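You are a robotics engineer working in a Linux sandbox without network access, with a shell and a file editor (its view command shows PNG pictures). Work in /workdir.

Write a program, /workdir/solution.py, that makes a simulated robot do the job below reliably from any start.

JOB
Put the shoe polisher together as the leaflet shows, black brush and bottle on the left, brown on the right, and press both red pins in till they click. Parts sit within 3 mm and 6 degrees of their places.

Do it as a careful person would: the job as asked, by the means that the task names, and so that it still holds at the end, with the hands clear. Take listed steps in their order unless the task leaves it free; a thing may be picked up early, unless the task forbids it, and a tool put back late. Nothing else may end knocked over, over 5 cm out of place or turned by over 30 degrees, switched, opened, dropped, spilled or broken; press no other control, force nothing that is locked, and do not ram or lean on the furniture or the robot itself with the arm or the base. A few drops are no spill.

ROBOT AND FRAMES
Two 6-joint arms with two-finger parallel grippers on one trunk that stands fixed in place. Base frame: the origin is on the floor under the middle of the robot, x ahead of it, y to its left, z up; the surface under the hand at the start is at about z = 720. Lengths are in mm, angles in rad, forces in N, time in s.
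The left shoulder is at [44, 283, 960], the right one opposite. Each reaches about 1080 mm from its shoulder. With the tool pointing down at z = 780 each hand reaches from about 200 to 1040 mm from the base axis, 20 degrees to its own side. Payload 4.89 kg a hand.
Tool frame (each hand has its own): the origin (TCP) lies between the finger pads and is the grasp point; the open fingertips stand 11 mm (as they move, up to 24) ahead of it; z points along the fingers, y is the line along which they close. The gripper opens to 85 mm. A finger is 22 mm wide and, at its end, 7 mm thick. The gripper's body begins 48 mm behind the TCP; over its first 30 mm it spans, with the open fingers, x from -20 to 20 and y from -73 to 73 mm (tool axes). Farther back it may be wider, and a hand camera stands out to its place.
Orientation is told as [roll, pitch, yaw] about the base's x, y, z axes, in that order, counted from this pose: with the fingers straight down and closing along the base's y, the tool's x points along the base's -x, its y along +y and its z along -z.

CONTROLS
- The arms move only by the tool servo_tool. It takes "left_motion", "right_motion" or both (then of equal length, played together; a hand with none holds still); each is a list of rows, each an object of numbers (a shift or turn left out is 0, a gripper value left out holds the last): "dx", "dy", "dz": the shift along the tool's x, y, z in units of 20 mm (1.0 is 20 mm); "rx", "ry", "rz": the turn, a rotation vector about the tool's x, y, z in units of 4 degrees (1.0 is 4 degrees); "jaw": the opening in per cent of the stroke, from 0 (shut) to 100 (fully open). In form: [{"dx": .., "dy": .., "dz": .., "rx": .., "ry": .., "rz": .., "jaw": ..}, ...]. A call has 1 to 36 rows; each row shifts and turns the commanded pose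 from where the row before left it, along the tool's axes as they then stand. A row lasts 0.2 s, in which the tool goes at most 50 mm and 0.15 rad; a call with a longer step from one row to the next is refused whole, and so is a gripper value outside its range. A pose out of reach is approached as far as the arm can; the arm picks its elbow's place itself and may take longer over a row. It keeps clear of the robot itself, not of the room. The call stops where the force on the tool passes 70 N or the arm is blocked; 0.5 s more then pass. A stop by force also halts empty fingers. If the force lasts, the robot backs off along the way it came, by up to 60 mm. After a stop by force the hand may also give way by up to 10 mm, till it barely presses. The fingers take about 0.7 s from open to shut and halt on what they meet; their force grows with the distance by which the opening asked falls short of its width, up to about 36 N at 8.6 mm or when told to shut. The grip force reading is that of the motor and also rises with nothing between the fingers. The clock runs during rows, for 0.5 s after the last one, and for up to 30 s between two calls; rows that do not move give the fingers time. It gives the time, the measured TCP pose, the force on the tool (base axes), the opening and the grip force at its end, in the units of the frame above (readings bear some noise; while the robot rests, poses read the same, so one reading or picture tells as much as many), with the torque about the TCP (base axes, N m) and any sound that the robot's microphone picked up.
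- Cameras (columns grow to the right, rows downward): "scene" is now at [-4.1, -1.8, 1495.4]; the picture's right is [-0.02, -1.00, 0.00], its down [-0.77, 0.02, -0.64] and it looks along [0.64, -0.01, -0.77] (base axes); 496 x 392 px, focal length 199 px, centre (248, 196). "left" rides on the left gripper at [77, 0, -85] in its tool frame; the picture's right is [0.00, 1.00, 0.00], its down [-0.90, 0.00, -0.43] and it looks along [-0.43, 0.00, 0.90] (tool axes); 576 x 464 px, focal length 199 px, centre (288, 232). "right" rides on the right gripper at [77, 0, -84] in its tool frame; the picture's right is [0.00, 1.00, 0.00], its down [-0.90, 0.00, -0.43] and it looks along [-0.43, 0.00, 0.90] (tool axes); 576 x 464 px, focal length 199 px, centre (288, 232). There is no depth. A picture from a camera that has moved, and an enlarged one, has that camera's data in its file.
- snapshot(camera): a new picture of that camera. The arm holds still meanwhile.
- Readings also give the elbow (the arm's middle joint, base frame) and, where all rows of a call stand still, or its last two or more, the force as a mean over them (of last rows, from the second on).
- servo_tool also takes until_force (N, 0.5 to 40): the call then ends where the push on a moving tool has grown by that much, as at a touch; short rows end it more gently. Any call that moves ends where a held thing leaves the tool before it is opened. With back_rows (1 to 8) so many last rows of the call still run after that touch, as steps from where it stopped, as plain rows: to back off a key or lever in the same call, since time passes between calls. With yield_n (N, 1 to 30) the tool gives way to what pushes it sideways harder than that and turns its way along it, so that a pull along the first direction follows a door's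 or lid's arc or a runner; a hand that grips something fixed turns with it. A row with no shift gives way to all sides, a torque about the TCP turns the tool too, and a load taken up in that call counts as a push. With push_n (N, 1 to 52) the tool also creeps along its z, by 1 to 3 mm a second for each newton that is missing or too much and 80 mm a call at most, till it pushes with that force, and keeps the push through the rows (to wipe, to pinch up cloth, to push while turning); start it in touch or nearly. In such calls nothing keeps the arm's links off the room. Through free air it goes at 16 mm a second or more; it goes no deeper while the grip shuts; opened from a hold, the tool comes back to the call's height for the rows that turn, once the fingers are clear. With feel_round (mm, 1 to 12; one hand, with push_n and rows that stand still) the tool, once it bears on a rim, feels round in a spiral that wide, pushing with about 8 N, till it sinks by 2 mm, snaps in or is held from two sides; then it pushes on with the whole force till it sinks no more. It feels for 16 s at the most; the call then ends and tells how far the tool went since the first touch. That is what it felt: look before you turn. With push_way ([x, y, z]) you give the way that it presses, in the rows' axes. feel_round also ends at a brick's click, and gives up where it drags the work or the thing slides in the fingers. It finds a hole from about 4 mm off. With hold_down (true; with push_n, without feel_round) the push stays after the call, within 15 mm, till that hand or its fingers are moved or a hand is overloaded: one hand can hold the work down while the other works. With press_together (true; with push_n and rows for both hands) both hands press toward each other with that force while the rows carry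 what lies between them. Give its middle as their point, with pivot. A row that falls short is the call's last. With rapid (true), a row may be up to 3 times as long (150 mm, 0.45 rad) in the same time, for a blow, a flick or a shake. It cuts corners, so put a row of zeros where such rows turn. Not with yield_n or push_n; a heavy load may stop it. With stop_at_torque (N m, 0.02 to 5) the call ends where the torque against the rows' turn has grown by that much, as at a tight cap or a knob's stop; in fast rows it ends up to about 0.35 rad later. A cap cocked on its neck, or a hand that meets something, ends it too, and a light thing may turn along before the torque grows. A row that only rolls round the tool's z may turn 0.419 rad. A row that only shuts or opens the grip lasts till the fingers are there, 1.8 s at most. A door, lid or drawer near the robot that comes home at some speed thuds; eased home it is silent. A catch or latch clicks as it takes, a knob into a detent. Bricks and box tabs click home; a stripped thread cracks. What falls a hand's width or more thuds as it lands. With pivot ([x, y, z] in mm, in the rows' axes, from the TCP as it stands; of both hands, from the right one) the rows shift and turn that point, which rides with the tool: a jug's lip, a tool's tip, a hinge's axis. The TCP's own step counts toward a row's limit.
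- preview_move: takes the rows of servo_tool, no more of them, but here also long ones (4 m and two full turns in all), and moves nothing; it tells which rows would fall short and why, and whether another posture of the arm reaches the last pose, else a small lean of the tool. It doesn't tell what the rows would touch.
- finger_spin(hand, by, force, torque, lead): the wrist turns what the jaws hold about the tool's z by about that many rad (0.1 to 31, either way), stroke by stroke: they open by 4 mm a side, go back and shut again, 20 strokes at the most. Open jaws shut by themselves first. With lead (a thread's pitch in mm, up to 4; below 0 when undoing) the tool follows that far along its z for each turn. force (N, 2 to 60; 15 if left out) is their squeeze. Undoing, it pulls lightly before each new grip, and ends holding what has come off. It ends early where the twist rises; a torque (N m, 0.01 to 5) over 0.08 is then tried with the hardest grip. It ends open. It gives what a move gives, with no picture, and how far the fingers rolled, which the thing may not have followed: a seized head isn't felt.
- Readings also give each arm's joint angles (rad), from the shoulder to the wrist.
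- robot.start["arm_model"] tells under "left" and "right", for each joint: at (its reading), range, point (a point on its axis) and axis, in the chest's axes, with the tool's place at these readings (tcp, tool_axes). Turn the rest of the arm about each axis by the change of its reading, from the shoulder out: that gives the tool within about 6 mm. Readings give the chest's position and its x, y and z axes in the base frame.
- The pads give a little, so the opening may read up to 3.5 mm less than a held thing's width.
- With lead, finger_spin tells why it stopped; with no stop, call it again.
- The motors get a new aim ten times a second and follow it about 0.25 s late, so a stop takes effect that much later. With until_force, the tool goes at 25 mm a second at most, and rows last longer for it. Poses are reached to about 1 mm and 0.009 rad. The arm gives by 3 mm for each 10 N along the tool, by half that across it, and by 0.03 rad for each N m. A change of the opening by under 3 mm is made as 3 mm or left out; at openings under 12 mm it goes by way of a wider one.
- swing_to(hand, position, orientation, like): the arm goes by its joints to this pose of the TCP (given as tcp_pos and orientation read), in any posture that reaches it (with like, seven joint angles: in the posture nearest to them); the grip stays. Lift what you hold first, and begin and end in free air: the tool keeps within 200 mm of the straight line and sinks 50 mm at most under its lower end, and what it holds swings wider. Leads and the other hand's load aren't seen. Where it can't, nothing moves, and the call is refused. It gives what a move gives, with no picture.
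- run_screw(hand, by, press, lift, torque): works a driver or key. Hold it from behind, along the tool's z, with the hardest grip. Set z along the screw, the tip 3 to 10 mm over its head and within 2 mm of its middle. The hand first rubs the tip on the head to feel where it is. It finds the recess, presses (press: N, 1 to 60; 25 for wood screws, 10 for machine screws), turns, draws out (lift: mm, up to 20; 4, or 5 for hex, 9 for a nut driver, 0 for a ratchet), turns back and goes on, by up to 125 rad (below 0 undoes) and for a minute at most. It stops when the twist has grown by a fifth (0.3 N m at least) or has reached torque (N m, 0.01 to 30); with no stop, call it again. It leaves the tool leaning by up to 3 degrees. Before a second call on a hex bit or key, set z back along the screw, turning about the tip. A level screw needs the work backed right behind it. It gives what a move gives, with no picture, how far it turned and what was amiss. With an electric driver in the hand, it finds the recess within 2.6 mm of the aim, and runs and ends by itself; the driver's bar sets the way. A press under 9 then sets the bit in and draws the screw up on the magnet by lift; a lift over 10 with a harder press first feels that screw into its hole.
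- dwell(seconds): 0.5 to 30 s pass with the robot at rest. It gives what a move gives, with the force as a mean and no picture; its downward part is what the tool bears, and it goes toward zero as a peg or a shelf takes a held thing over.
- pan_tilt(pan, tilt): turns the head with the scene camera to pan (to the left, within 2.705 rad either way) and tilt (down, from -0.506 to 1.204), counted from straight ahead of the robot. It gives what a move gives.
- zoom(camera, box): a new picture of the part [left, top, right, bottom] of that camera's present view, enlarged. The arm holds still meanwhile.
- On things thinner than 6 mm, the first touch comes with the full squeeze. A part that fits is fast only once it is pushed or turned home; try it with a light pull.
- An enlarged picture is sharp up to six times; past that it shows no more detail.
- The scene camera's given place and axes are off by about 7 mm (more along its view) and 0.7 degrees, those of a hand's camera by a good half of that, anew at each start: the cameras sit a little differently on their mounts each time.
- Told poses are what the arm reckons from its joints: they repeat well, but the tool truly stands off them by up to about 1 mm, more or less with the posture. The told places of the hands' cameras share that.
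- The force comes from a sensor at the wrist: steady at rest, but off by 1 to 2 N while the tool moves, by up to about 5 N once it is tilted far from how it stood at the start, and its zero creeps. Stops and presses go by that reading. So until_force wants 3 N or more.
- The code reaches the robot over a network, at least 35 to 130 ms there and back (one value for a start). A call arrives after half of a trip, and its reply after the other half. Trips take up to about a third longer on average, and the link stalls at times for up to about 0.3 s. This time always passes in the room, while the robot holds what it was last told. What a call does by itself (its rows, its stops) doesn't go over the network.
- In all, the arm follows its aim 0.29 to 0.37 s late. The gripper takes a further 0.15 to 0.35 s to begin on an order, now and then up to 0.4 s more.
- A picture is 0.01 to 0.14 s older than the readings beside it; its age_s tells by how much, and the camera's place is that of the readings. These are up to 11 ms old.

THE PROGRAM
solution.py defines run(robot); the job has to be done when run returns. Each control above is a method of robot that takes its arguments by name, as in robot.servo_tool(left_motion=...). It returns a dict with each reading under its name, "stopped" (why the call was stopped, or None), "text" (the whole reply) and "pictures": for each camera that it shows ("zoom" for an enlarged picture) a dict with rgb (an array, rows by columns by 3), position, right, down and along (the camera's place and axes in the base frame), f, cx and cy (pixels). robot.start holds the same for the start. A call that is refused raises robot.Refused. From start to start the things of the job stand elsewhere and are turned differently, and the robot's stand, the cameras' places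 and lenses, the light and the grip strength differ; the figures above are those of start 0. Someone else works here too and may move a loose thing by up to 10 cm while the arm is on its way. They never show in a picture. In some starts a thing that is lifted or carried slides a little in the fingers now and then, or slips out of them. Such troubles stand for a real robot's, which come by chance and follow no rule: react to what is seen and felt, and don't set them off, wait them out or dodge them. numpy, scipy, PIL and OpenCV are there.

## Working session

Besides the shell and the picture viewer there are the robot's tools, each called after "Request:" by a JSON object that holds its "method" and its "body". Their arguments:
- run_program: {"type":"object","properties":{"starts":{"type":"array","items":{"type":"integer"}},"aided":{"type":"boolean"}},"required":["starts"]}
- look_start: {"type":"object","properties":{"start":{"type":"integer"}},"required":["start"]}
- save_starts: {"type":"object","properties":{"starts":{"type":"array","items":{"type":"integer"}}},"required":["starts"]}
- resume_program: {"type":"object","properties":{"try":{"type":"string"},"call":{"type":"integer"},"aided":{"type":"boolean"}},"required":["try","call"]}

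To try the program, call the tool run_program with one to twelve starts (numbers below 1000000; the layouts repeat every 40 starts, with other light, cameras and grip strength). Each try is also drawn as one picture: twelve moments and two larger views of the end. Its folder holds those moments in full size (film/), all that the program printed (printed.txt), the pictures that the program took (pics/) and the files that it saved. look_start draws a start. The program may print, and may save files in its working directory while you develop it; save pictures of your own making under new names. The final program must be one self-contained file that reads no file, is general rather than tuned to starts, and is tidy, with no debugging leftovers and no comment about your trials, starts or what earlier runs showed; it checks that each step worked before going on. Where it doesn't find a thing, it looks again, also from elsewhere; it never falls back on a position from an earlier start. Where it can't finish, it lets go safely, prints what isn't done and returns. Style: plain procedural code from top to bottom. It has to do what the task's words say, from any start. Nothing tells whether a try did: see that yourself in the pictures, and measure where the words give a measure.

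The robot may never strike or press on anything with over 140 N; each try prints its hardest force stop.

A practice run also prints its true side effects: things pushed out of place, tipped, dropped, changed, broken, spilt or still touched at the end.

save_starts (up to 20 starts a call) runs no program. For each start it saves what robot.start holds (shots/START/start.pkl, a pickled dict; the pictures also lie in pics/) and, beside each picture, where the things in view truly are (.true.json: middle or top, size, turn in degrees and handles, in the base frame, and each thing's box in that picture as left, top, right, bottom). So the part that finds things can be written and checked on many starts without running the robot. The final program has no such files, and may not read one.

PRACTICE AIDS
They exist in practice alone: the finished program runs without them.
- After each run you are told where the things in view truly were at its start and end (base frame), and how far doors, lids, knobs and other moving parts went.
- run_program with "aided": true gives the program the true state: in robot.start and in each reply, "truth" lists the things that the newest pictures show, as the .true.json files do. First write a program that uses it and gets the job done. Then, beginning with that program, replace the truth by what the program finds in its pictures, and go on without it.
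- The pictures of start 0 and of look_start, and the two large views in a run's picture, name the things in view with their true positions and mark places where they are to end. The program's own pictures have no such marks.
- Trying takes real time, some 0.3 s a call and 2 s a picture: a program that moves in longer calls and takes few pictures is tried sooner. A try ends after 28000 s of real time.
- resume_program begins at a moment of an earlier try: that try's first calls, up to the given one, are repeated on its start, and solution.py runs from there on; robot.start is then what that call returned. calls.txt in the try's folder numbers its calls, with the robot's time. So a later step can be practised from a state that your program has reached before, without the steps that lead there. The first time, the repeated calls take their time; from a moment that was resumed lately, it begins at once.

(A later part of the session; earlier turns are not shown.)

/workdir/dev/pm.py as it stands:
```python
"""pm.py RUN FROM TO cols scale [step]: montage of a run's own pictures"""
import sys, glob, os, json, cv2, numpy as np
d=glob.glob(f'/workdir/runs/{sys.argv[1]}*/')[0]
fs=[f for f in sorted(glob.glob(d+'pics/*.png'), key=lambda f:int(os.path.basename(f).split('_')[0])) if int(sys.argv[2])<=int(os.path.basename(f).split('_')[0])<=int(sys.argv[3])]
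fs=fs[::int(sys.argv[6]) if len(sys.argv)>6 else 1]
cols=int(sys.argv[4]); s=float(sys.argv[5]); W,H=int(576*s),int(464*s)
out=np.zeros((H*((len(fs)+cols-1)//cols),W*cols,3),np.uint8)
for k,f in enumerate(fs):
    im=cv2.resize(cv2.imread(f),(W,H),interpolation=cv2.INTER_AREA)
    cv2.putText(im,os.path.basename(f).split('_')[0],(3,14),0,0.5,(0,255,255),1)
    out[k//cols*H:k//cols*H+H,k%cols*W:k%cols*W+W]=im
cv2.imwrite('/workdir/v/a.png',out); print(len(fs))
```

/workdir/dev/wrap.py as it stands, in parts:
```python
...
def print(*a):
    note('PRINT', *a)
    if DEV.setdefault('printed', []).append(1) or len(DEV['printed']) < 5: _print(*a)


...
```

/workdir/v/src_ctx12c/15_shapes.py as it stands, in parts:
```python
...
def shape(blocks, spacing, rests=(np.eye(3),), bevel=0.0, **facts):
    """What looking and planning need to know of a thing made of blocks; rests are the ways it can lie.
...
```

```bash
cd /workdir && sed -n '1620,2205p' solution.py
```

```text
def approach(thing, job):
    """Goes over a thing and measures it from close by. Returns the plan as it then is, or None."""
    hand = job['hand']
    use(hand)
    views = side_view(hand, thing, backed(job['pick'], STAND_OFF), job['opening'])
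    for _ in range(3):
        above = backed(job['pick'], STAND_OFF)
        if not travel(hand, above, job['opening']):
            thing['tried'].append((hand, job['pick']))
            return None
        views = views[-1:] + [close_look(hand, thing)]
        if not confirm(thing, views, max(FAIR - 0.08 * state['misses'], 0.3)):
            state['misses'] += 1
            forget(thing)
            return None
        job = plan(thing, job['goal'], hands=[hand], like=above)
        if not job:
            return None
        if close(above, backed(job['pick'], STAND_OFF), 25, 0.3):
            return job
    return None


def take(thing, job):
    """Grips a thing and lifts it; notes in the plan how it sits in the hand, and tells whether it does.

    A wheel that is wider than the jaws is taken by its rim, with the open fingers slid on as far as they go.
    """
    hand, pick, grip = job['hand'], job['pick'], job['grip']
    thing['tried'].append((hand, pick))
    move(hand, backed(pick, 35), opening=job['opening'], rest=3 * (abs(gap(hand) - job['opening']) > 3))
    stopped = move(hand, backed(pick, 8), step=6, until_force=6) or move(hand, pick, step=2.5, until_force=6)
    if np.linalg.norm(tool(hand)[:3, 3] - pick[:3, 3]) < 3 or not stopped:
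        if 'deeper' in grip:
            move(hand, shifted(pick, job['from'][:3, :3] @ grip['deeper']), step=1.5, until_force=4)
        set_jaw(hand, 0)
        if abs(gap(hand) - grip['width'] + 0.5) < 3.2 + 2 * (grip['entry'] is not grip['pose']):
            shift = (inv(tool(hand)) @ job['from'] - inv(grip['entry']))[:3, 3]
            job['held'] = shifted(inv(grip['pose']), shift * (1, 0, 1))
            snagged = move(hand, shifted(state['aim'][hand], 30 * job['lift']), step=5, until_force=20)
            if not snagged and holding(job):
                thing['tried'].pop()
                state['misses'] = 0
                return True
            if gap(hand) > 2:
                move(hand, pick, step=4, until_force=6)
        if gap(hand) > 2:
            set_jaw(hand, max(job['opening'], round(gap(hand)) + 6))
    move(hand, backed(state['aim'][hand], STAND_OFF))
    return False


def holding(job):
    return abs(gap(job['hand']) - job['grip']['width'] + 0.5) < 3.2


def anchor(view):
    """Takes out of a view the little by which the polisher in it stands off its place; tells whether that is all."""
    place, base = polisher_pose(), state['base'][view['camera']]
    seen, support, _ = fit(SHAPES['polisher'], place, [view], (1, 1, 0.7, 0, 0, 0), known()[1:],
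                           reaches=(2.5, 1.5, 1, 0.7))
    view['told'] = base @ place @ inv(seen) @ inv(base) @ view['told']
    return support > 0.55


def polisher_stands():
    """Whether the head's camera sees the polisher where it was."""
    return close(polisher_seen(look('scene', apply(polisher_pose(), 20 * Z), 200)), polisher_pose(), 3, 0.025)


def measure_held(thing, job):
    """Finds, with the cameras of both hands, how the part now sits in the fingers, in which it may have slid."""
    hand, form = job['hand'], thing['form']
    now = tool(hand)
    start = thing['pose'] = now @ job['held']
    views = peek(other_hand(hand), thing, [apply(now, state['seat'][hand][:3, 3])], now[:3, 1])
    views.append(close_look(hand, thing))
    job['adrift'] = not any([anchor(view) for view in views])
    others, pads = known(thing), inv(job['held']) @ frame(Z * (fingertip(job['grip']['width']) - 6))
    firm, slack = (0.7, 1.2, 0.7, 2, 3, 2), (2.5, 1.2, 2.5, 2.5, 6, 2.5)
    pose, mark = settle(form, start, views, others, slack if len(views) > 1 else firm, 0, pads)
    if len(views) > 1:
        sag = now[:3, 1] * now[2, 1] - Z
        starts = [(shifted(start, length * sag), 0) for length in (4, 8)] + [(start, 9)]
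        starts += [(start @ pads @ frame(axes=turn(Y, angle)) @ inv(pads), 5) for angle in (-36, -24, -12, 12, 24, 36)]
        rivals = [settle(form, slid, views, others, slack, span, pads) for slid, span in starts]
        rivals.append(settle(form, start, views, others, slack, 0, pads, wide=True))
        pose, mark = best_fit([(pose, mark)] + rivals, min(form['lead'], 0.1))
    if mark > 0.4:
        thing['pose'], job['held'] = pose, inv(now) @ pose


def tool_for(thing, job):
    """The tool pose that sets the held part at its goal."""
    place = job['to']
    if thing['name'] != 'guard':
        rest = place[:3, :3].T @ job['put'][:3, :3] @ job['held'][:3, :3]
        place = place @ frame(axes=exp(Z * np.arctan2(rest[1, 0] - rest[0, 1], rest[0, 0] + rest[1, 1])))
    return place @ inv(job['held'])


def can_put(thing, job):
    """Plans the put anew if the part has slid in the fingers; tells whether it can still go home."""
    hand, goal, form = job['hand'], job['goal'], thing['form']
    if close(job['put'], tool_for(thing, job), 4, 0.1):
        return True
    options = stances(twins(form, goal['pose']), inv(job['held']), job['put'])
    put = plan_put(hand, form, goal, job['grip'], options, obstacles(thing))
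    job.update(put or {})
    ready = shifted(tool_for(thing, job), -goal['way'] * goal['travel'])
    return bool(put) or room(hand, [ready], job['grip']['width'], obstacles(thing)) > 0


def push_home(hand, home, goal):
    """Pushes along the goal's way, easing any side load; returns how far short of home the tool stopped."""
    way = goal['way']
    for firmness in (1, 1, 1.5, 2):
        start = state['aim'][hand]
        lengths = [(home[:3, 3] - start[:3, 3]) @ way]
        while lengths[-1] > -3:
            lengths.append(lengths[-1] - (2 if abs(lengths[-1] - goal['depth']) < 7 or lengths[-1] < 7 else 5))
        play(hand, [shifted(start, way * (lengths[0] - length)) for length in lengths[1:]],
             until_force=firmness * goal['push'])
        short = (home[:3, 3] - tool(hand)[:3, 3]) @ way
        if not 1.5 < short < goal['depth'] - 6 or gap(hand) < 2:
            break
        force = vec(*state['reply'][hand + '_contact_force'])
        move(hand, shifted(state['aim'][hand], 0.25 * (force - way * (way @ force))))
    return short


def line_up(thing, job):
    """Carries the held part to just before its goal, till it is seen to be in line; tells whether it can go in."""
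    hand, goal = job['hand'], job['goal']
    for again in range(5):
        if not holding(job) or not can_put(thing, job):
            return False
        home = tool_for(thing, job)
        ready = shifted(home, -goal['way'] * goal['travel'])
        use(hand)
        if job.get('adrift') and not polisher_stands():
            return False
        if again and close(ready, tool(hand), 4, 0.08):
            return not move(hand, ready, shifted(home, -goal['way'] * (goal['depth'] + 8)), rest=2) and holding(job)
        travel(hand, ready, load=(thing, job['held']))
        if holding(job) and goal['depth']:
            measure_held(thing, job)
    return False


def bring_home(thing, job):
    """Carries the held part to its goal and pushes it in; tells whether it went in."""
    hand, goal, form = job['hand'], job['goal'], thing['form']
    way, rim = goal['way'], goal['depth'] - 6
    state['heard'] = ''
    for attempt in range(4):
        if not line_up(thing, job):
            return False
        home = tool_for(thing, job)
        job['short'] = push_home(hand, home, goal)
        if goal['depth'] and job['short'] > rim and holding(job):
            here = state['aim'][hand]
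            play(hand, [here] * 2, push_n=goal['push'], feel_round=2.5 if form['kind'] == 'pin' else 4 + attempt,
                 push_way=[float(v) for v in way @ here[:3, :3]])
            job['short'] = push_home(hand, home, goal)
        if form['kind'] == 'pin' and goal['depth'] and job['short'] < rim:
            move(hand, shifted(state['aim'][hand], way * (job['short'] + 2)), step=2)
        thing['pose'] = tool(hand) @ job['held']
        if not holding(job):
            return False
        threaded = form['kind'] == 'ring' and job['short'] < rim - 4 and misplacement(thing, goal, goal['pose'])[1] < 9
        if not goal['depth'] or threaded:
            return True
        if form['kind'] != 'ring' and job['short'] < rim:
            measure_held(thing, job)
            use(hand)
            short, aside, angle = misplacement(thing, goal, goal['pose'])
            if short < rim + 1 and aside < 4 and angle < 15:
                return True
        move(hand, shifted(state['aim'][hand], -way * (goal['travel'] - job['short'])), step=8)
    return False


def let_go(hand, opening):
    if gap(hand) > 2:
        set_jaw(hand, max(opening, round(gap(hand)) + 4))
    move(hand, backed(state['aim'][hand], 20), step=7)
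    move(hand, backed(state['aim'][hand], STAND_OFF - 20), rest=2)


def lay_down(thing, job):
    """Puts a part that won't go in back where it was taken."""
    hand = job['hand']
    use(hand)
    back = tool_for(thing, dict(job, to=job['from'], put=job['pick']))
    if room(hand, [shifted(back, 40 * job['lift']), back], job['grip']['width'], obstacles(thing)) < -1:
        back = job['pick']
    travel(hand, shifted(back, 40 * job['lift']), load=(thing, job['held']))
    if gap(hand) > 2:
        move(hand, back, step=3, until_force=5)
    thing['pose'] = tool(hand) @ job['held']
    thing['tried'].append((hand, job['pick']))
    let_go(hand, job['opening'])


def transfer(thing, job):
    """Takes a thing to the goal of a plan. Returns the plan if it was left there, or else None."""
    job = approach(thing, job)
    if not job:
        return None
    if take(thing, job):
        hand = job['hand']
        state['carried'] = thing, job
        job['kept'] = bring_home(thing, job)
        state['carried'] = None
        if job['kept'] or gap(hand) < 2:
            thing['pose'] = tool(hand) @ job['held']
            let_go(hand, job['release'])
            use(hand)
            short, aside, _ = misplacement(thing, job['goal'], job['goal']['pose'])
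            if job['kept'] or aside < 10 and short < job['goal']['travel']:
                return job
            print(f"The {thing['name']} slipped out of the fingers.")
            forget(thing)
            return None
        lay_down(thing, job)
    if thing['name'] != 'guard':
        thing['pose'] = thing['pose'] @ frame(axes=turn(Z, 11))  # the next grips meet other spots of a round part
    look_again(thing)
    return None


def seen_at_rest(hand, thing):
    """Measures a part that a hand has just left; tells whether it is there."""
    views = [close_look(hand, thing)]
    views += peek(hand, thing, eyes_of(views))
    return confirm(thing, views, 0.35) or confirm(thing, views + peek(hand, thing, eyes_of(views)), 0.35)


def fingertips_at(hand, thing, point, contact, choices, opening):
    """Of the given tool axes the pose with the most room that has a spot of the fingertips on a point."""
    around = obstacles(thing)
    poses = [frame(point - axes @ (contact(axes) + Z * fingertip(opening)), axes) for axes in choices]
    return max(poses, key=lambda pose: room(hand, [pose, backed(pose, 45)], opening, around, 3))


def push_ring(hand, thing, goal, force):
    """Pushes a ring along the shaft with the fingers astride it; tells whether it then is home."""
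    way, side = goal['way'], goal['side']
    face = goal['pose'][:3, 3] - way * thing['form']['thickness'] / 2 - 3 * Z
    choices = [polisher_pose()[:3, :3] @ turn(X, -12 * side) @ turn(Z, -yaw * side) @ DOWN for yaw in (90, -90)]
    opening = min(thing['form']['radius'] + 3, 22)
    home = fingertips_at(hand, thing, face, lambda axes: 11 * X * np.sign(way @ axes[:, 0]), choices, opening)
    start = shifted(home, -way * (max(misplacement(thing, goal, goal['pose'])[0], 0) + 10))
    if not travel(hand, shifted(start, 55 * Z), opening=opening) or move(hand, start, step=5, until_force=6):
        move(hand, shifted(start, 55 * Z))
        return False
    move(hand, shifted(home, 4 * way), step=2.5, until_force=force)
    short = (home[:3, 3] - tool(hand)[:3, 3]) @ way
    thing['pose'] = shifted(goal['pose'], -way * short)
    move(hand, shifted(state['aim'][hand], -6 * way), shifted(state['aim'][hand], 55 * Z - 6 * way), step=15)
    return abs(short) < 2.5


def press_pin(hand, thing, goal, force):
    """Presses a pin that stands in its hole down with the shut fingers; tells whether it has clicked."""
    choices = [polisher_pose()[:3, :3] @ turn(Z, goal['side'] * yaw) @ DOWN for yaw in (-90, 90, 0, -45, 45)]
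    top = apply(goal['final'], 8 * Z)
    pose = fingertips_at(hand, thing, top, lambda axes: -4 * goal['side'] * axes[1, 0] * X, choices, 0)
    if travel(hand, backed(pose, 45), opening=0):
        move(hand, backed(pose, 18))
        move(hand, backed(pose, -14), step=1.5, until_force=force)
        thing['pose'] = shifted(goal['final'], Z * max(tool(hand)[2, 3] - pose[2, 3], 0))
        move(hand, backed(pose, 45), opening=40, rest=2)
    return 'snap' in state['heard'] or 'click' in state['heard']


def secure(thing, job):
    """Checks a part that was left at its goal, helps a ring or a pin home, and tells whether it is home.

    A pin that stands high rests on the flange's rim: the flange is pushed back, and the pin has to be set anew.
    """
    hand, goal, kind = job['hand'], job['goal'], thing['form']['kind']
    if kind == 'pin':
        felt = job['kept'] and press_pin(hand, thing, goal, 35)
    else:
        felt = job['kept'] and kind == 'ring' and job['short'] < 1.5
    for force in (10, 20, 30):
        left_at = thing['pose']
        seen = seen_at_rest(hand, thing)
        short, aside, _ = misplacement(thing, goal, goal['final'])
        if kind == 'ring' and (job['kept'] or seen and aside < 4):
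            if not seen or aside > 4:
                thing['pose'], short = left_at, 0.0
            if felt and short < 2.2 or push_ring(hand, thing, goal, force):
                return True
        elif not seen:
            if not felt:
                forget(thing)
            return felt
        elif kind == 'pin' and aside < 4 and short > 9.5:
            flange = next(other for other in state['things'] if other['fitted'] == goal['number'] - 2)
            push_ring(hand, flange, goal['flange'], force)
            return False
        elif kind == 'pin' and aside < 4 and short > 3:
            felt = press_pin(hand, thing, goal, 32 + force / 4)
        else:
            return stands_home(thing, goal) or felt and aside < 4
    return False


# ---------------------------------------------------------------- making room

def lanes():
    """The space in which parts are brought to the polisher."""
    return solids([block((0, 0, 60), (75, 300, 60))], polisher_pose())


def free_places(thing, rest, ways):
    """Poses in which a thing could lie on the mat, clear of everything and of where picks failed, the best first."""
    form = thing['form']
    group = join(known(thing) + state['cradles'] + [lanes()] + ways)
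    pins = [pin['pose'][:2, 3] for pin in without(loose('pin'), thing)]
    yaws = range(0, 1 if rest[2, 2] > 0.9 else 180 if form['kind'] == 'ring' else 360, 45)
    found = []
    for x, y, yaw in product(range(-155, 160, 15), range(-420, 421, 30), yaws):
        pose = frame((x, y, 0), turn(Z, yaw)) @ rest
        placed = apply(pose, form['hull'])
        if over(MAT, placed[placed[:, 2] < 4] * 1.02).all():
            space = clearance(group, form['cloud'], pose, 45)
            crowding = sum(max(200 - np.linalg.norm(pin - (x, y)), 0) / 10 for pin in pins)
            cost = apart(thing['pose'], pose) / 40 + abs(x + 110) / 15 + crowding - space
            if space > 6 and all(apart(pick, pose) > 90 for _, pick in thing['tried']):
                found.append((cost, yaw, pose))
    return sorted(found, key=lambda entry: entry[0])


def rests_for(thing):
    """The ways in which a thing may be laid aside: its usual one, and for a fallen bottle or guard the present one."""
    form, ups = thing['form'], np.array(twins(thing['form'], thing['pose']))[:, 2, :3]
    usual, present = form['rests'][0], max(form['rests'], key=lambda rest: (ups @ rest[2, :3]).max())
    fallen = form['kind'] in ('bottle', 'guard') and thing['pose'][2, 2] < 0.9
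    return [usual, present] if fallen and present is not usual else [usual]


def own_step(thing, steps):
    return min((step for step in steps if step['name'] == thing['name']),
               key=lambda step: np.linalg.norm(step['pose'][:3, 3] - thing['pose'][:3, 3]))


def plan_later(thing, goal, steps, whole=True):
    """The plan for a thing, or only for its pick, as it will be once the steps before its own are done."""
    now, before = state['things'], [step for step in steps if step['number'] < goal['number']]
    gone = [min(loose(step['name']), default=None, key=lambda other: apart(other['pose'], step['pose']))
            for step in before]
    state['things'] = without(now, thing.get('was'), *gone, *loose('guard'))
    state['things'] += [{'name': step['name'], 'form': SHAPES[step['name']], 'pose': step['final'],
                         'fitted': step['number']} for step in before]
    job = plan(thing, goal if whole else None)
    state['things'] = now
    return job


def set_aside(thing, goal, steps, keep_clear=None):
    """A plan to lay a thing on a free part of the mat, in a way from which it can be taken to its goal later.

    It is kept clear of the hand's way in the plan keep_clear.
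    """
    ways = [solids(gripper_shape(keep_clear['opening']), backed(keep_clear[end], length))
            for end in ('pick', 'put') for length in (0, 30, STAND_OFF)] if keep_clear else []
    for rest in rests_for(thing) if plan(thing, None) else ():
        tested, best = [], (np.inf, None)
        for _, yaw, pose in free_places(thing, rest, ways):
            if len(tested) > 40 or any(was == yaw and np.linalg.norm(pose - other) < 110 for was, other in tested):
                continue
            tested.append((yaw, pose))
            later = plan_later(dict(thing, pose=pose, was=thing), goal, steps)
            job = later and plan(thing, goal_at(shifted(pose, 4 * Z * (thing['name'] == 'pin')), -Z, 0, 5))
            if job and job['cost'] + later['cost'] < best[0]:
                best = job['cost'] + later['cost'], job
            if best[0] < 3 + 0.15 * len(tested):
                break
        if best[1]:
            return best[1]
    return None


def shoves(thing):
    """Shifts along the table that give a thing more room and bring it within easy reach, the best first."""
    form, around, hull = thing['form'], obstacles(thing), apply(thing['pose'], thing['form']['hull'])
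    below_mat = max(-hull[:, 2].min(), 0) * over(MAT, hull).any()
    pose, crowd = shifted(thing['pose'], (2.5 + below_mat) * Z), join(known(thing) + state['cradles'] + [lanes()])
    snug, middle = load_room(form, [pose], around), MAT['pose'][:2, 3]
    if snug < -2.5 or cradle(form, thing['pose']):
        return []
    bounds = np.maximum(abs(pose[:2, 3] - middle) + 1, MAT['half'][:2] - 20)
    found = []
    for angle, length in product(range(0, 360, 15), (15, 25, 40, 60)):
        way = turn(Z, angle) @ X
        path = [shifted(pose, way * part) for part in np.linspace(5, length, 6)]
        if (abs(path[-1][:2, 3] - middle) < bounds).all() and load_room(form, path, around) > min(snug, 1.5) - 1:
            space = np.minimum(distance(crowd, apply(path[-1], form['few skin'][:, :3])), 40).mean()
            margin = max(load_room(form, path[-1:], crowd, 20), 0)
            stretch = np.linalg.norm(abs((state['base']['left'] @ path[-1])[:2, 3]) - SHOULDER[:2])
            found.append((0.1 * max(stretch - 880, 0) + 0.02 * length - space - 0.5 * margin, way, length))

    def hard_to_take(entry):
        job = plan(dict(thing, pose=shifted(thing['pose'], entry[1] * entry[2])), None, [thing])
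        return not job or job['cost'] > 3.5

    found.sort(key=lambda entry: entry[0])
    return sorted(found[:24], key=hard_to_take) + found[24:]


def shove(thing):
    """Pushes a thing that can't be gripped along the table with the shut fingers; tells whether it tried."""
    spot, hand = thing['pose'][:3, 3], nearer_hand(thing['pose'][:3, 3])
    body, around = solids(thing['form']['blocks'], thing['pose']), obstacles(thing)
    for (_, way, length), lean, sign in product(shoves(thing), (0, 20, 35, 50), (1, -1)):
        axes = turn(Y, -lean) @ np.c_[sign * way, sign * np.cross(way, Z), -Z]
        start = backed(frame((*spot[:2], ground(spot + way * length) + 3 + lean / 5), axes), fingertip(0))
        while clearance(body, hand_cloud(0), start, 5) < 4:
            start = shifted(start, -2 * way)
        poses = [shifted(start, height * Z) for height in (60, 30, 12)]
        poses += [shifted(start, part * way) for part in np.linspace(0, length + 5, 6)]
        if room(hand, poses, 0, around) > 1.5:
            use(hand)
            if travel(hand, poses[0], opening=0) and not move(hand, start, step=4, until_force=5):
                move(hand, poses[-1], step=3, until_force=8)
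                move(hand, shifted(state['aim'][hand], -3 * way))
            thing['pose'] = shifted(thing['pose'], way * max(way @ (tool(hand) - start)[:3, 3] - 2, 0))
            move(hand, shifted(state['aim'][hand], 60 * Z))
            look_again(thing)
            return True
    return False


def loosen(things, goal, by_force):
    """With no plan for any of the things, measures anew what lies round them and their goal, or shoves one of these."""
    spots = [goal['pose']] + [thing['pose'] for thing in things]
    near = [other for other in loose(*PARTS) if min(apart(other['pose'], spot) for spot in spots) < 130]
    near.sort(key=lambda other: min(apart(other['pose'], spot) for spot in spots))
    if not by_force or not any(shove(other) for other in blocked(things[0], goal) + near):
        for other in near:
            look_again(other)


def second_opinion(name):
    """Searches the table for the real parts, in case those that can't be taken are only look-alikes."""
    things = loose(name)
    for thing in things:
        thing['name'] = 'look-alike'
    search(1)
    for thing in things:
        if missing(name):
            thing['name'] = name
        else:
            forget(thing)


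def awkward(guard, steps):
    """Whether a guard lies against another part, or will be hard to take once the other parts are on."""
    parts = [solids(other['form']['blocks'], other['pose']) for other in without(loose(*PARTS), guard)]
    if parts and clearance(join(parts), guard['form']['cloud'], guard['pose'], 4) < 3:
        return True
    later = plan_later(guard, own_step(guard, steps), steps, whole=False)
    return not later or later['cost'] > 3.5


def make_room(thing, goal, steps, cost):
    """A loose thing without which the plan for a part would cost clearly less, and a plan to set it aside."""
    near = blocked(thing, goal)
    near += sorted((other for other in without(loose(*PARTS), thing, *near) if other['form']['kind'] != 'ring' and
                    min(apart(other['pose'], thing['pose']), apart(other['pose'], goal['pose'])) < 220),
                   key=lambda other: apart(other['pose'], thing['pose']))
    for group in [[other] for other in near] + [near] * (len(near) > 1):
        freed = plan(thing, goal, group)
        if not freed or freed['cost'] > cost - 1:
            continue
        for other in group[::-1]:
            fewer = len(group) > 1 and plan(thing, goal, without(group, other))
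            if fewer and fewer['cost'] < min(freed['cost'] + 1, cost - 1):
                group, freed = without(group, other), fewer
        for other in group:
            aside = set_aside(other, own_step(other, steps), steps, freed)
            if aside:
                return other, aside
    return None


def next_move(things, steps):
    """The thing to take next and its plan: one of `things` for its side of the next pair, or one that is in the way."""
    pair, hard = [step for step in steps if step['pair'] == steps[0]['pair']], []
    for thing in sorted(things, key=lambda thing: apart(thing['pose'], own_step(thing, pair)['pose'])):
        job = plan(thing, own_step(thing, pair))
        if job and job['cost'] < 3.2:
            return thing, job
        hard.append((job['cost'] if job else np.inf, thing, job))
    hard.sort(key=lambda entry: entry[0])
    for cost, thing, job in hard:
        goal = own_step(thing, pair)
        clearing = make_room(thing, goal, steps, cost)
        if clearing or cost < 6:
            return clearing or (thing, job)
        aside = not blocked(thing, goal) and set_aside(thing, goal, steps)
        if aside:
            return thing, aside
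    return hard[0][1:]


# ---------------------------------------------------------------- the job

def leaflet_steps():
    """The goals of the parts in the leaflet's order, for the polisher as it now stands."""
    steps, reach = [], COLLAR
    for left, right in (('flange', 'flange'), ('black brush', 'brown brush'), ('spacer', 'spacer'), ('buff', 'buff'),
                        ('flange', 'flange')):
        thickness = SHAPES[left]['thickness']
        for name, side in ((left, 1), (right, -1)):
            pose = frame((0, side * (reach + thickness / 2), SHAFT_HEIGHT), ALONG_Y)
            steps.append(goal_at(pose, -side * Y, SHAFT_END - reach, name=name, side=side))
        reach += thickness
    for side, flange in zip((1, -1), steps[-2:]):
        hole, off_flange = PIN_HOLE * (1, side, 1), turn(X, -3 * side)
        steps.append(goal_at(frame(hole, off_flange) @ frame(18 * Z), -off_flange @ Z, 10, 6, name='pin', side=side,
                             final=frame(hole + 8 * Z), flange=flange))
    for name, side in (('black bottle', 1), ('brown bottle', -1)):
        steps.append(goal_at(frame(WELL * (1, side, 1) + 19 * Z), -Z, 18, name=name, side=side))
    for side in (1, -1):
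        tongue = SOCKET * (1, side, 1) - 17 * Z
        steps.append(goal_at(frame(tongue + GUARD_MIDDLE), -Z, 17, name='guard', side=side,
                             final=frame(tongue, turn(Y, -1.5)) @ frame(GUARD_MIDDLE)))
    place = polisher_pose()
    for number, step in enumerate(steps, 1):
        step.update(number=number, pair=(number + 1) // 2, pose=place @ step['pose'], final=place @ step['final'],
                    way=place[:3, :3] @ step['way'])
    return steps


def still_to_do():
    """The steps whose part isn't home; a bottle or a guard that has left its place counts as loose again."""
    steps = leaflet_steps()
    for thing in state['things']:
        if thing['fitted'] and thing['form']['kind'] in ('bottle', 'guard'):
            thing['fitted'] *= stands_home(thing, steps[thing['fitted'] - 1])
    return [step for step in steps if not any(thing['fitted'] == step['number'] for thing in state['things'])]


def carry_out(thing, job):
    """Does a planned move and notes what came of it; tells whether the thing was left at the plan's goal."""
    job = transfer(thing, job)
    if job and 'number' in job['goal']:
        thing['fitted'] = job['goal']['number']
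        if not secure(thing, job):
            thing['fitted'] = 0
        else:
            thing['pose'] = job['goal']['final']
    elif job and not seen_at_rest(job['hand'], thing):
        forget(thing)
    thing['mark'] = 0.0
    return bool(job)


def clear_a_guard(steps, wanted):
    """Sets aside one guard for which `wanted` holds and that hasn't been moved yet; tells whether it tried."""
    for guard in loose('guard'):
        if 'cleared' not in guard and wanted(guard):
            guard['cleared'], spot = True, guard['pose'][:3, 3] * (1, 1, 0)
            job = set_aside(guard, own_step(guard, steps), steps)
            if job:
                carry_out(guard, job)
                if any(missing(name) for name in PARTS) and not missing('guard'):
                    state['lost at'] = spot
                    search(0)
                return True
    return False


def assemble():
    """Works through the steps in their order, with a limited number of efforts for each."""
    count = len(leaflet_steps())
    efforts, searches, stuck = np.zeros(count + 1), 0, 0
    while True:
        keep_watch()
        todo = still_to_do()
```

```bash
cd /workdir && export OMP_NUM_THREADS=1 && python3 dev/pm.py 062_start179 500 572 6 0.42 && cp v/a.png v/a179.png && python3 dev/pm.py 061_start171 520 606 6 0.42 && cp v/a.png v/a171.png && python3 dev/pm.py 061_start226 570 656 6 0.42 && cp v/a.png v/a226.png
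```

```text
29
31
32
```

View /workdir/v/a179.png

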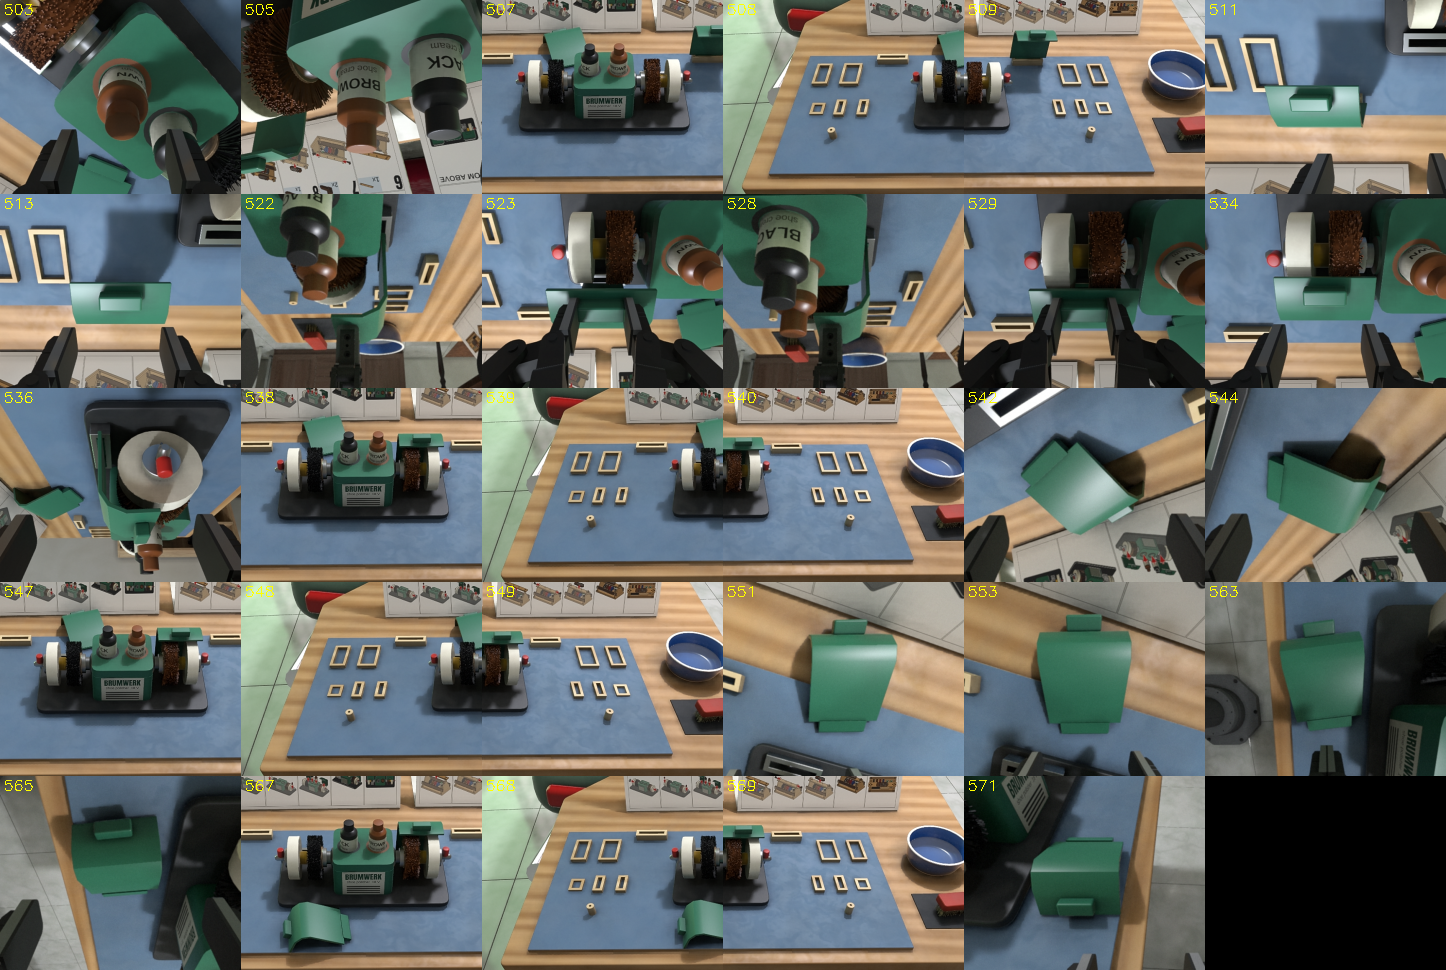

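```bash
cd /workdir && python3 - <<'E'
import cv2, numpy as np
fs=['runs/062_start179/pics/599_zoom.png','runs/061_start171/pics/657_zoom.png','runs/061_start226/pics/705_zoom.png']
ims=[]
for f in fs:
    im=cv2.imread(f); print(im.shape); h,w=im.shape[:2]
    im=im[int(h*0.1):int(h*0.72), int(w*0.08):int(w*0.92)]
    ims.append(cv2.resize(im,(900,int(900*im.shape[0]/im.shape[1])),interpolation=cv2.INTER_CUBIC))
cv2.imwrite('v/a.png',np.vstack(ims))
E
```

```text
(392, 496, 3)
(392, 496, 3)
(392, 496, 3)
```

View /workdir/v/a.png

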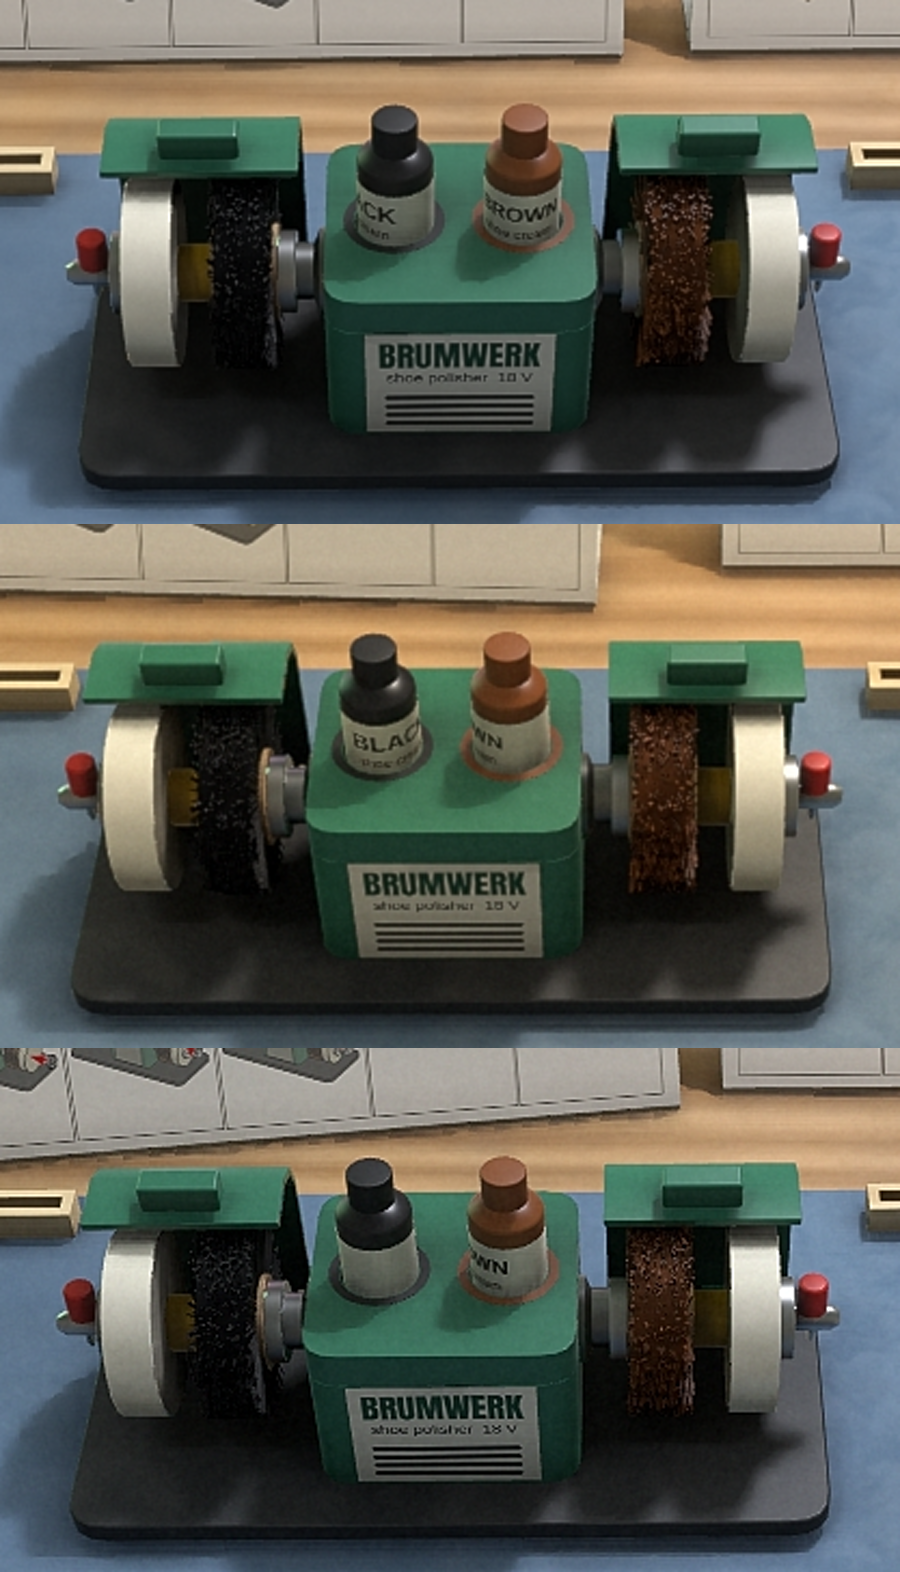

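```bash
cd /workdir && cmp solution.py v/final_061.py && python3 -m py_compile solution.py && sed -n 1,22p solution.py && grep -nE "open\(|pickle|truth|imwrite|imread|np\.(save|load)|os\.|sys\.|time\.sleep|TODO|debug|trial" solution.py; echo "--- prints"; grep -n "print(" solution.py; echo "--- comments"; grep -nE "#" solution.py | grep -v -- "-----"
```

```text
"""Assembles the shoe polisher in the leaflet's order.

Both hand cameras are calibrated on the polisher. Every part is found by fitting
its shape to pictures, gripped in a way that is checked against a model of the
table, measured again in the fingers, fitted by feel and checked in its place.
Lengths are in mm, angles in rad unless a name says degrees.
"""
from functools import lru_cache
from itertools import product

import cv2
import numpy as np
from numpy.linalg import inv
from scipy.spatial import ConvexHull
from scipy.spatial.distance import cdist
from scipy.spatial.transform import Rotation

HANDS = ('left', 'right')
SIDE = {'left': 1, 'right': -1}
X, Y, Z = np.eye(3)
DOWN = np.diag([-1.0, 1.0, -1.0])

--- prints
1843:            print(f"The {thing['name']} slipped out of the fingers.")
2253:            print('The polisher was not found.')
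2255:        print('The work had to be broken off:', trouble)
2261:        print(f"Not done: the {step['name']} on the {'left' if step['side'] > 0 else 'right'} is not fitted.")
--- comments
96:# Ranges of log(red / green), log(blue / green) and log(brightness) in a picture that is balanced on the mat.
110:# Marks for how well a shape fits the pictures.
278:# The polisher's own frame, as it stands at first, is the job's: origin on the mat under its middle, y along the shaft.
909:# In the order of search: what is found is masked out of the pictures for the smaller things after it.
920:# Where a hand's camera looks from (for the left hand): its place, the tool's yaw, and its lean about x and y.
1848:        thing['pose'] = thing['pose'] @ frame(axes=turn(Z, 11))  # the next grips meet other spots of a round part
```

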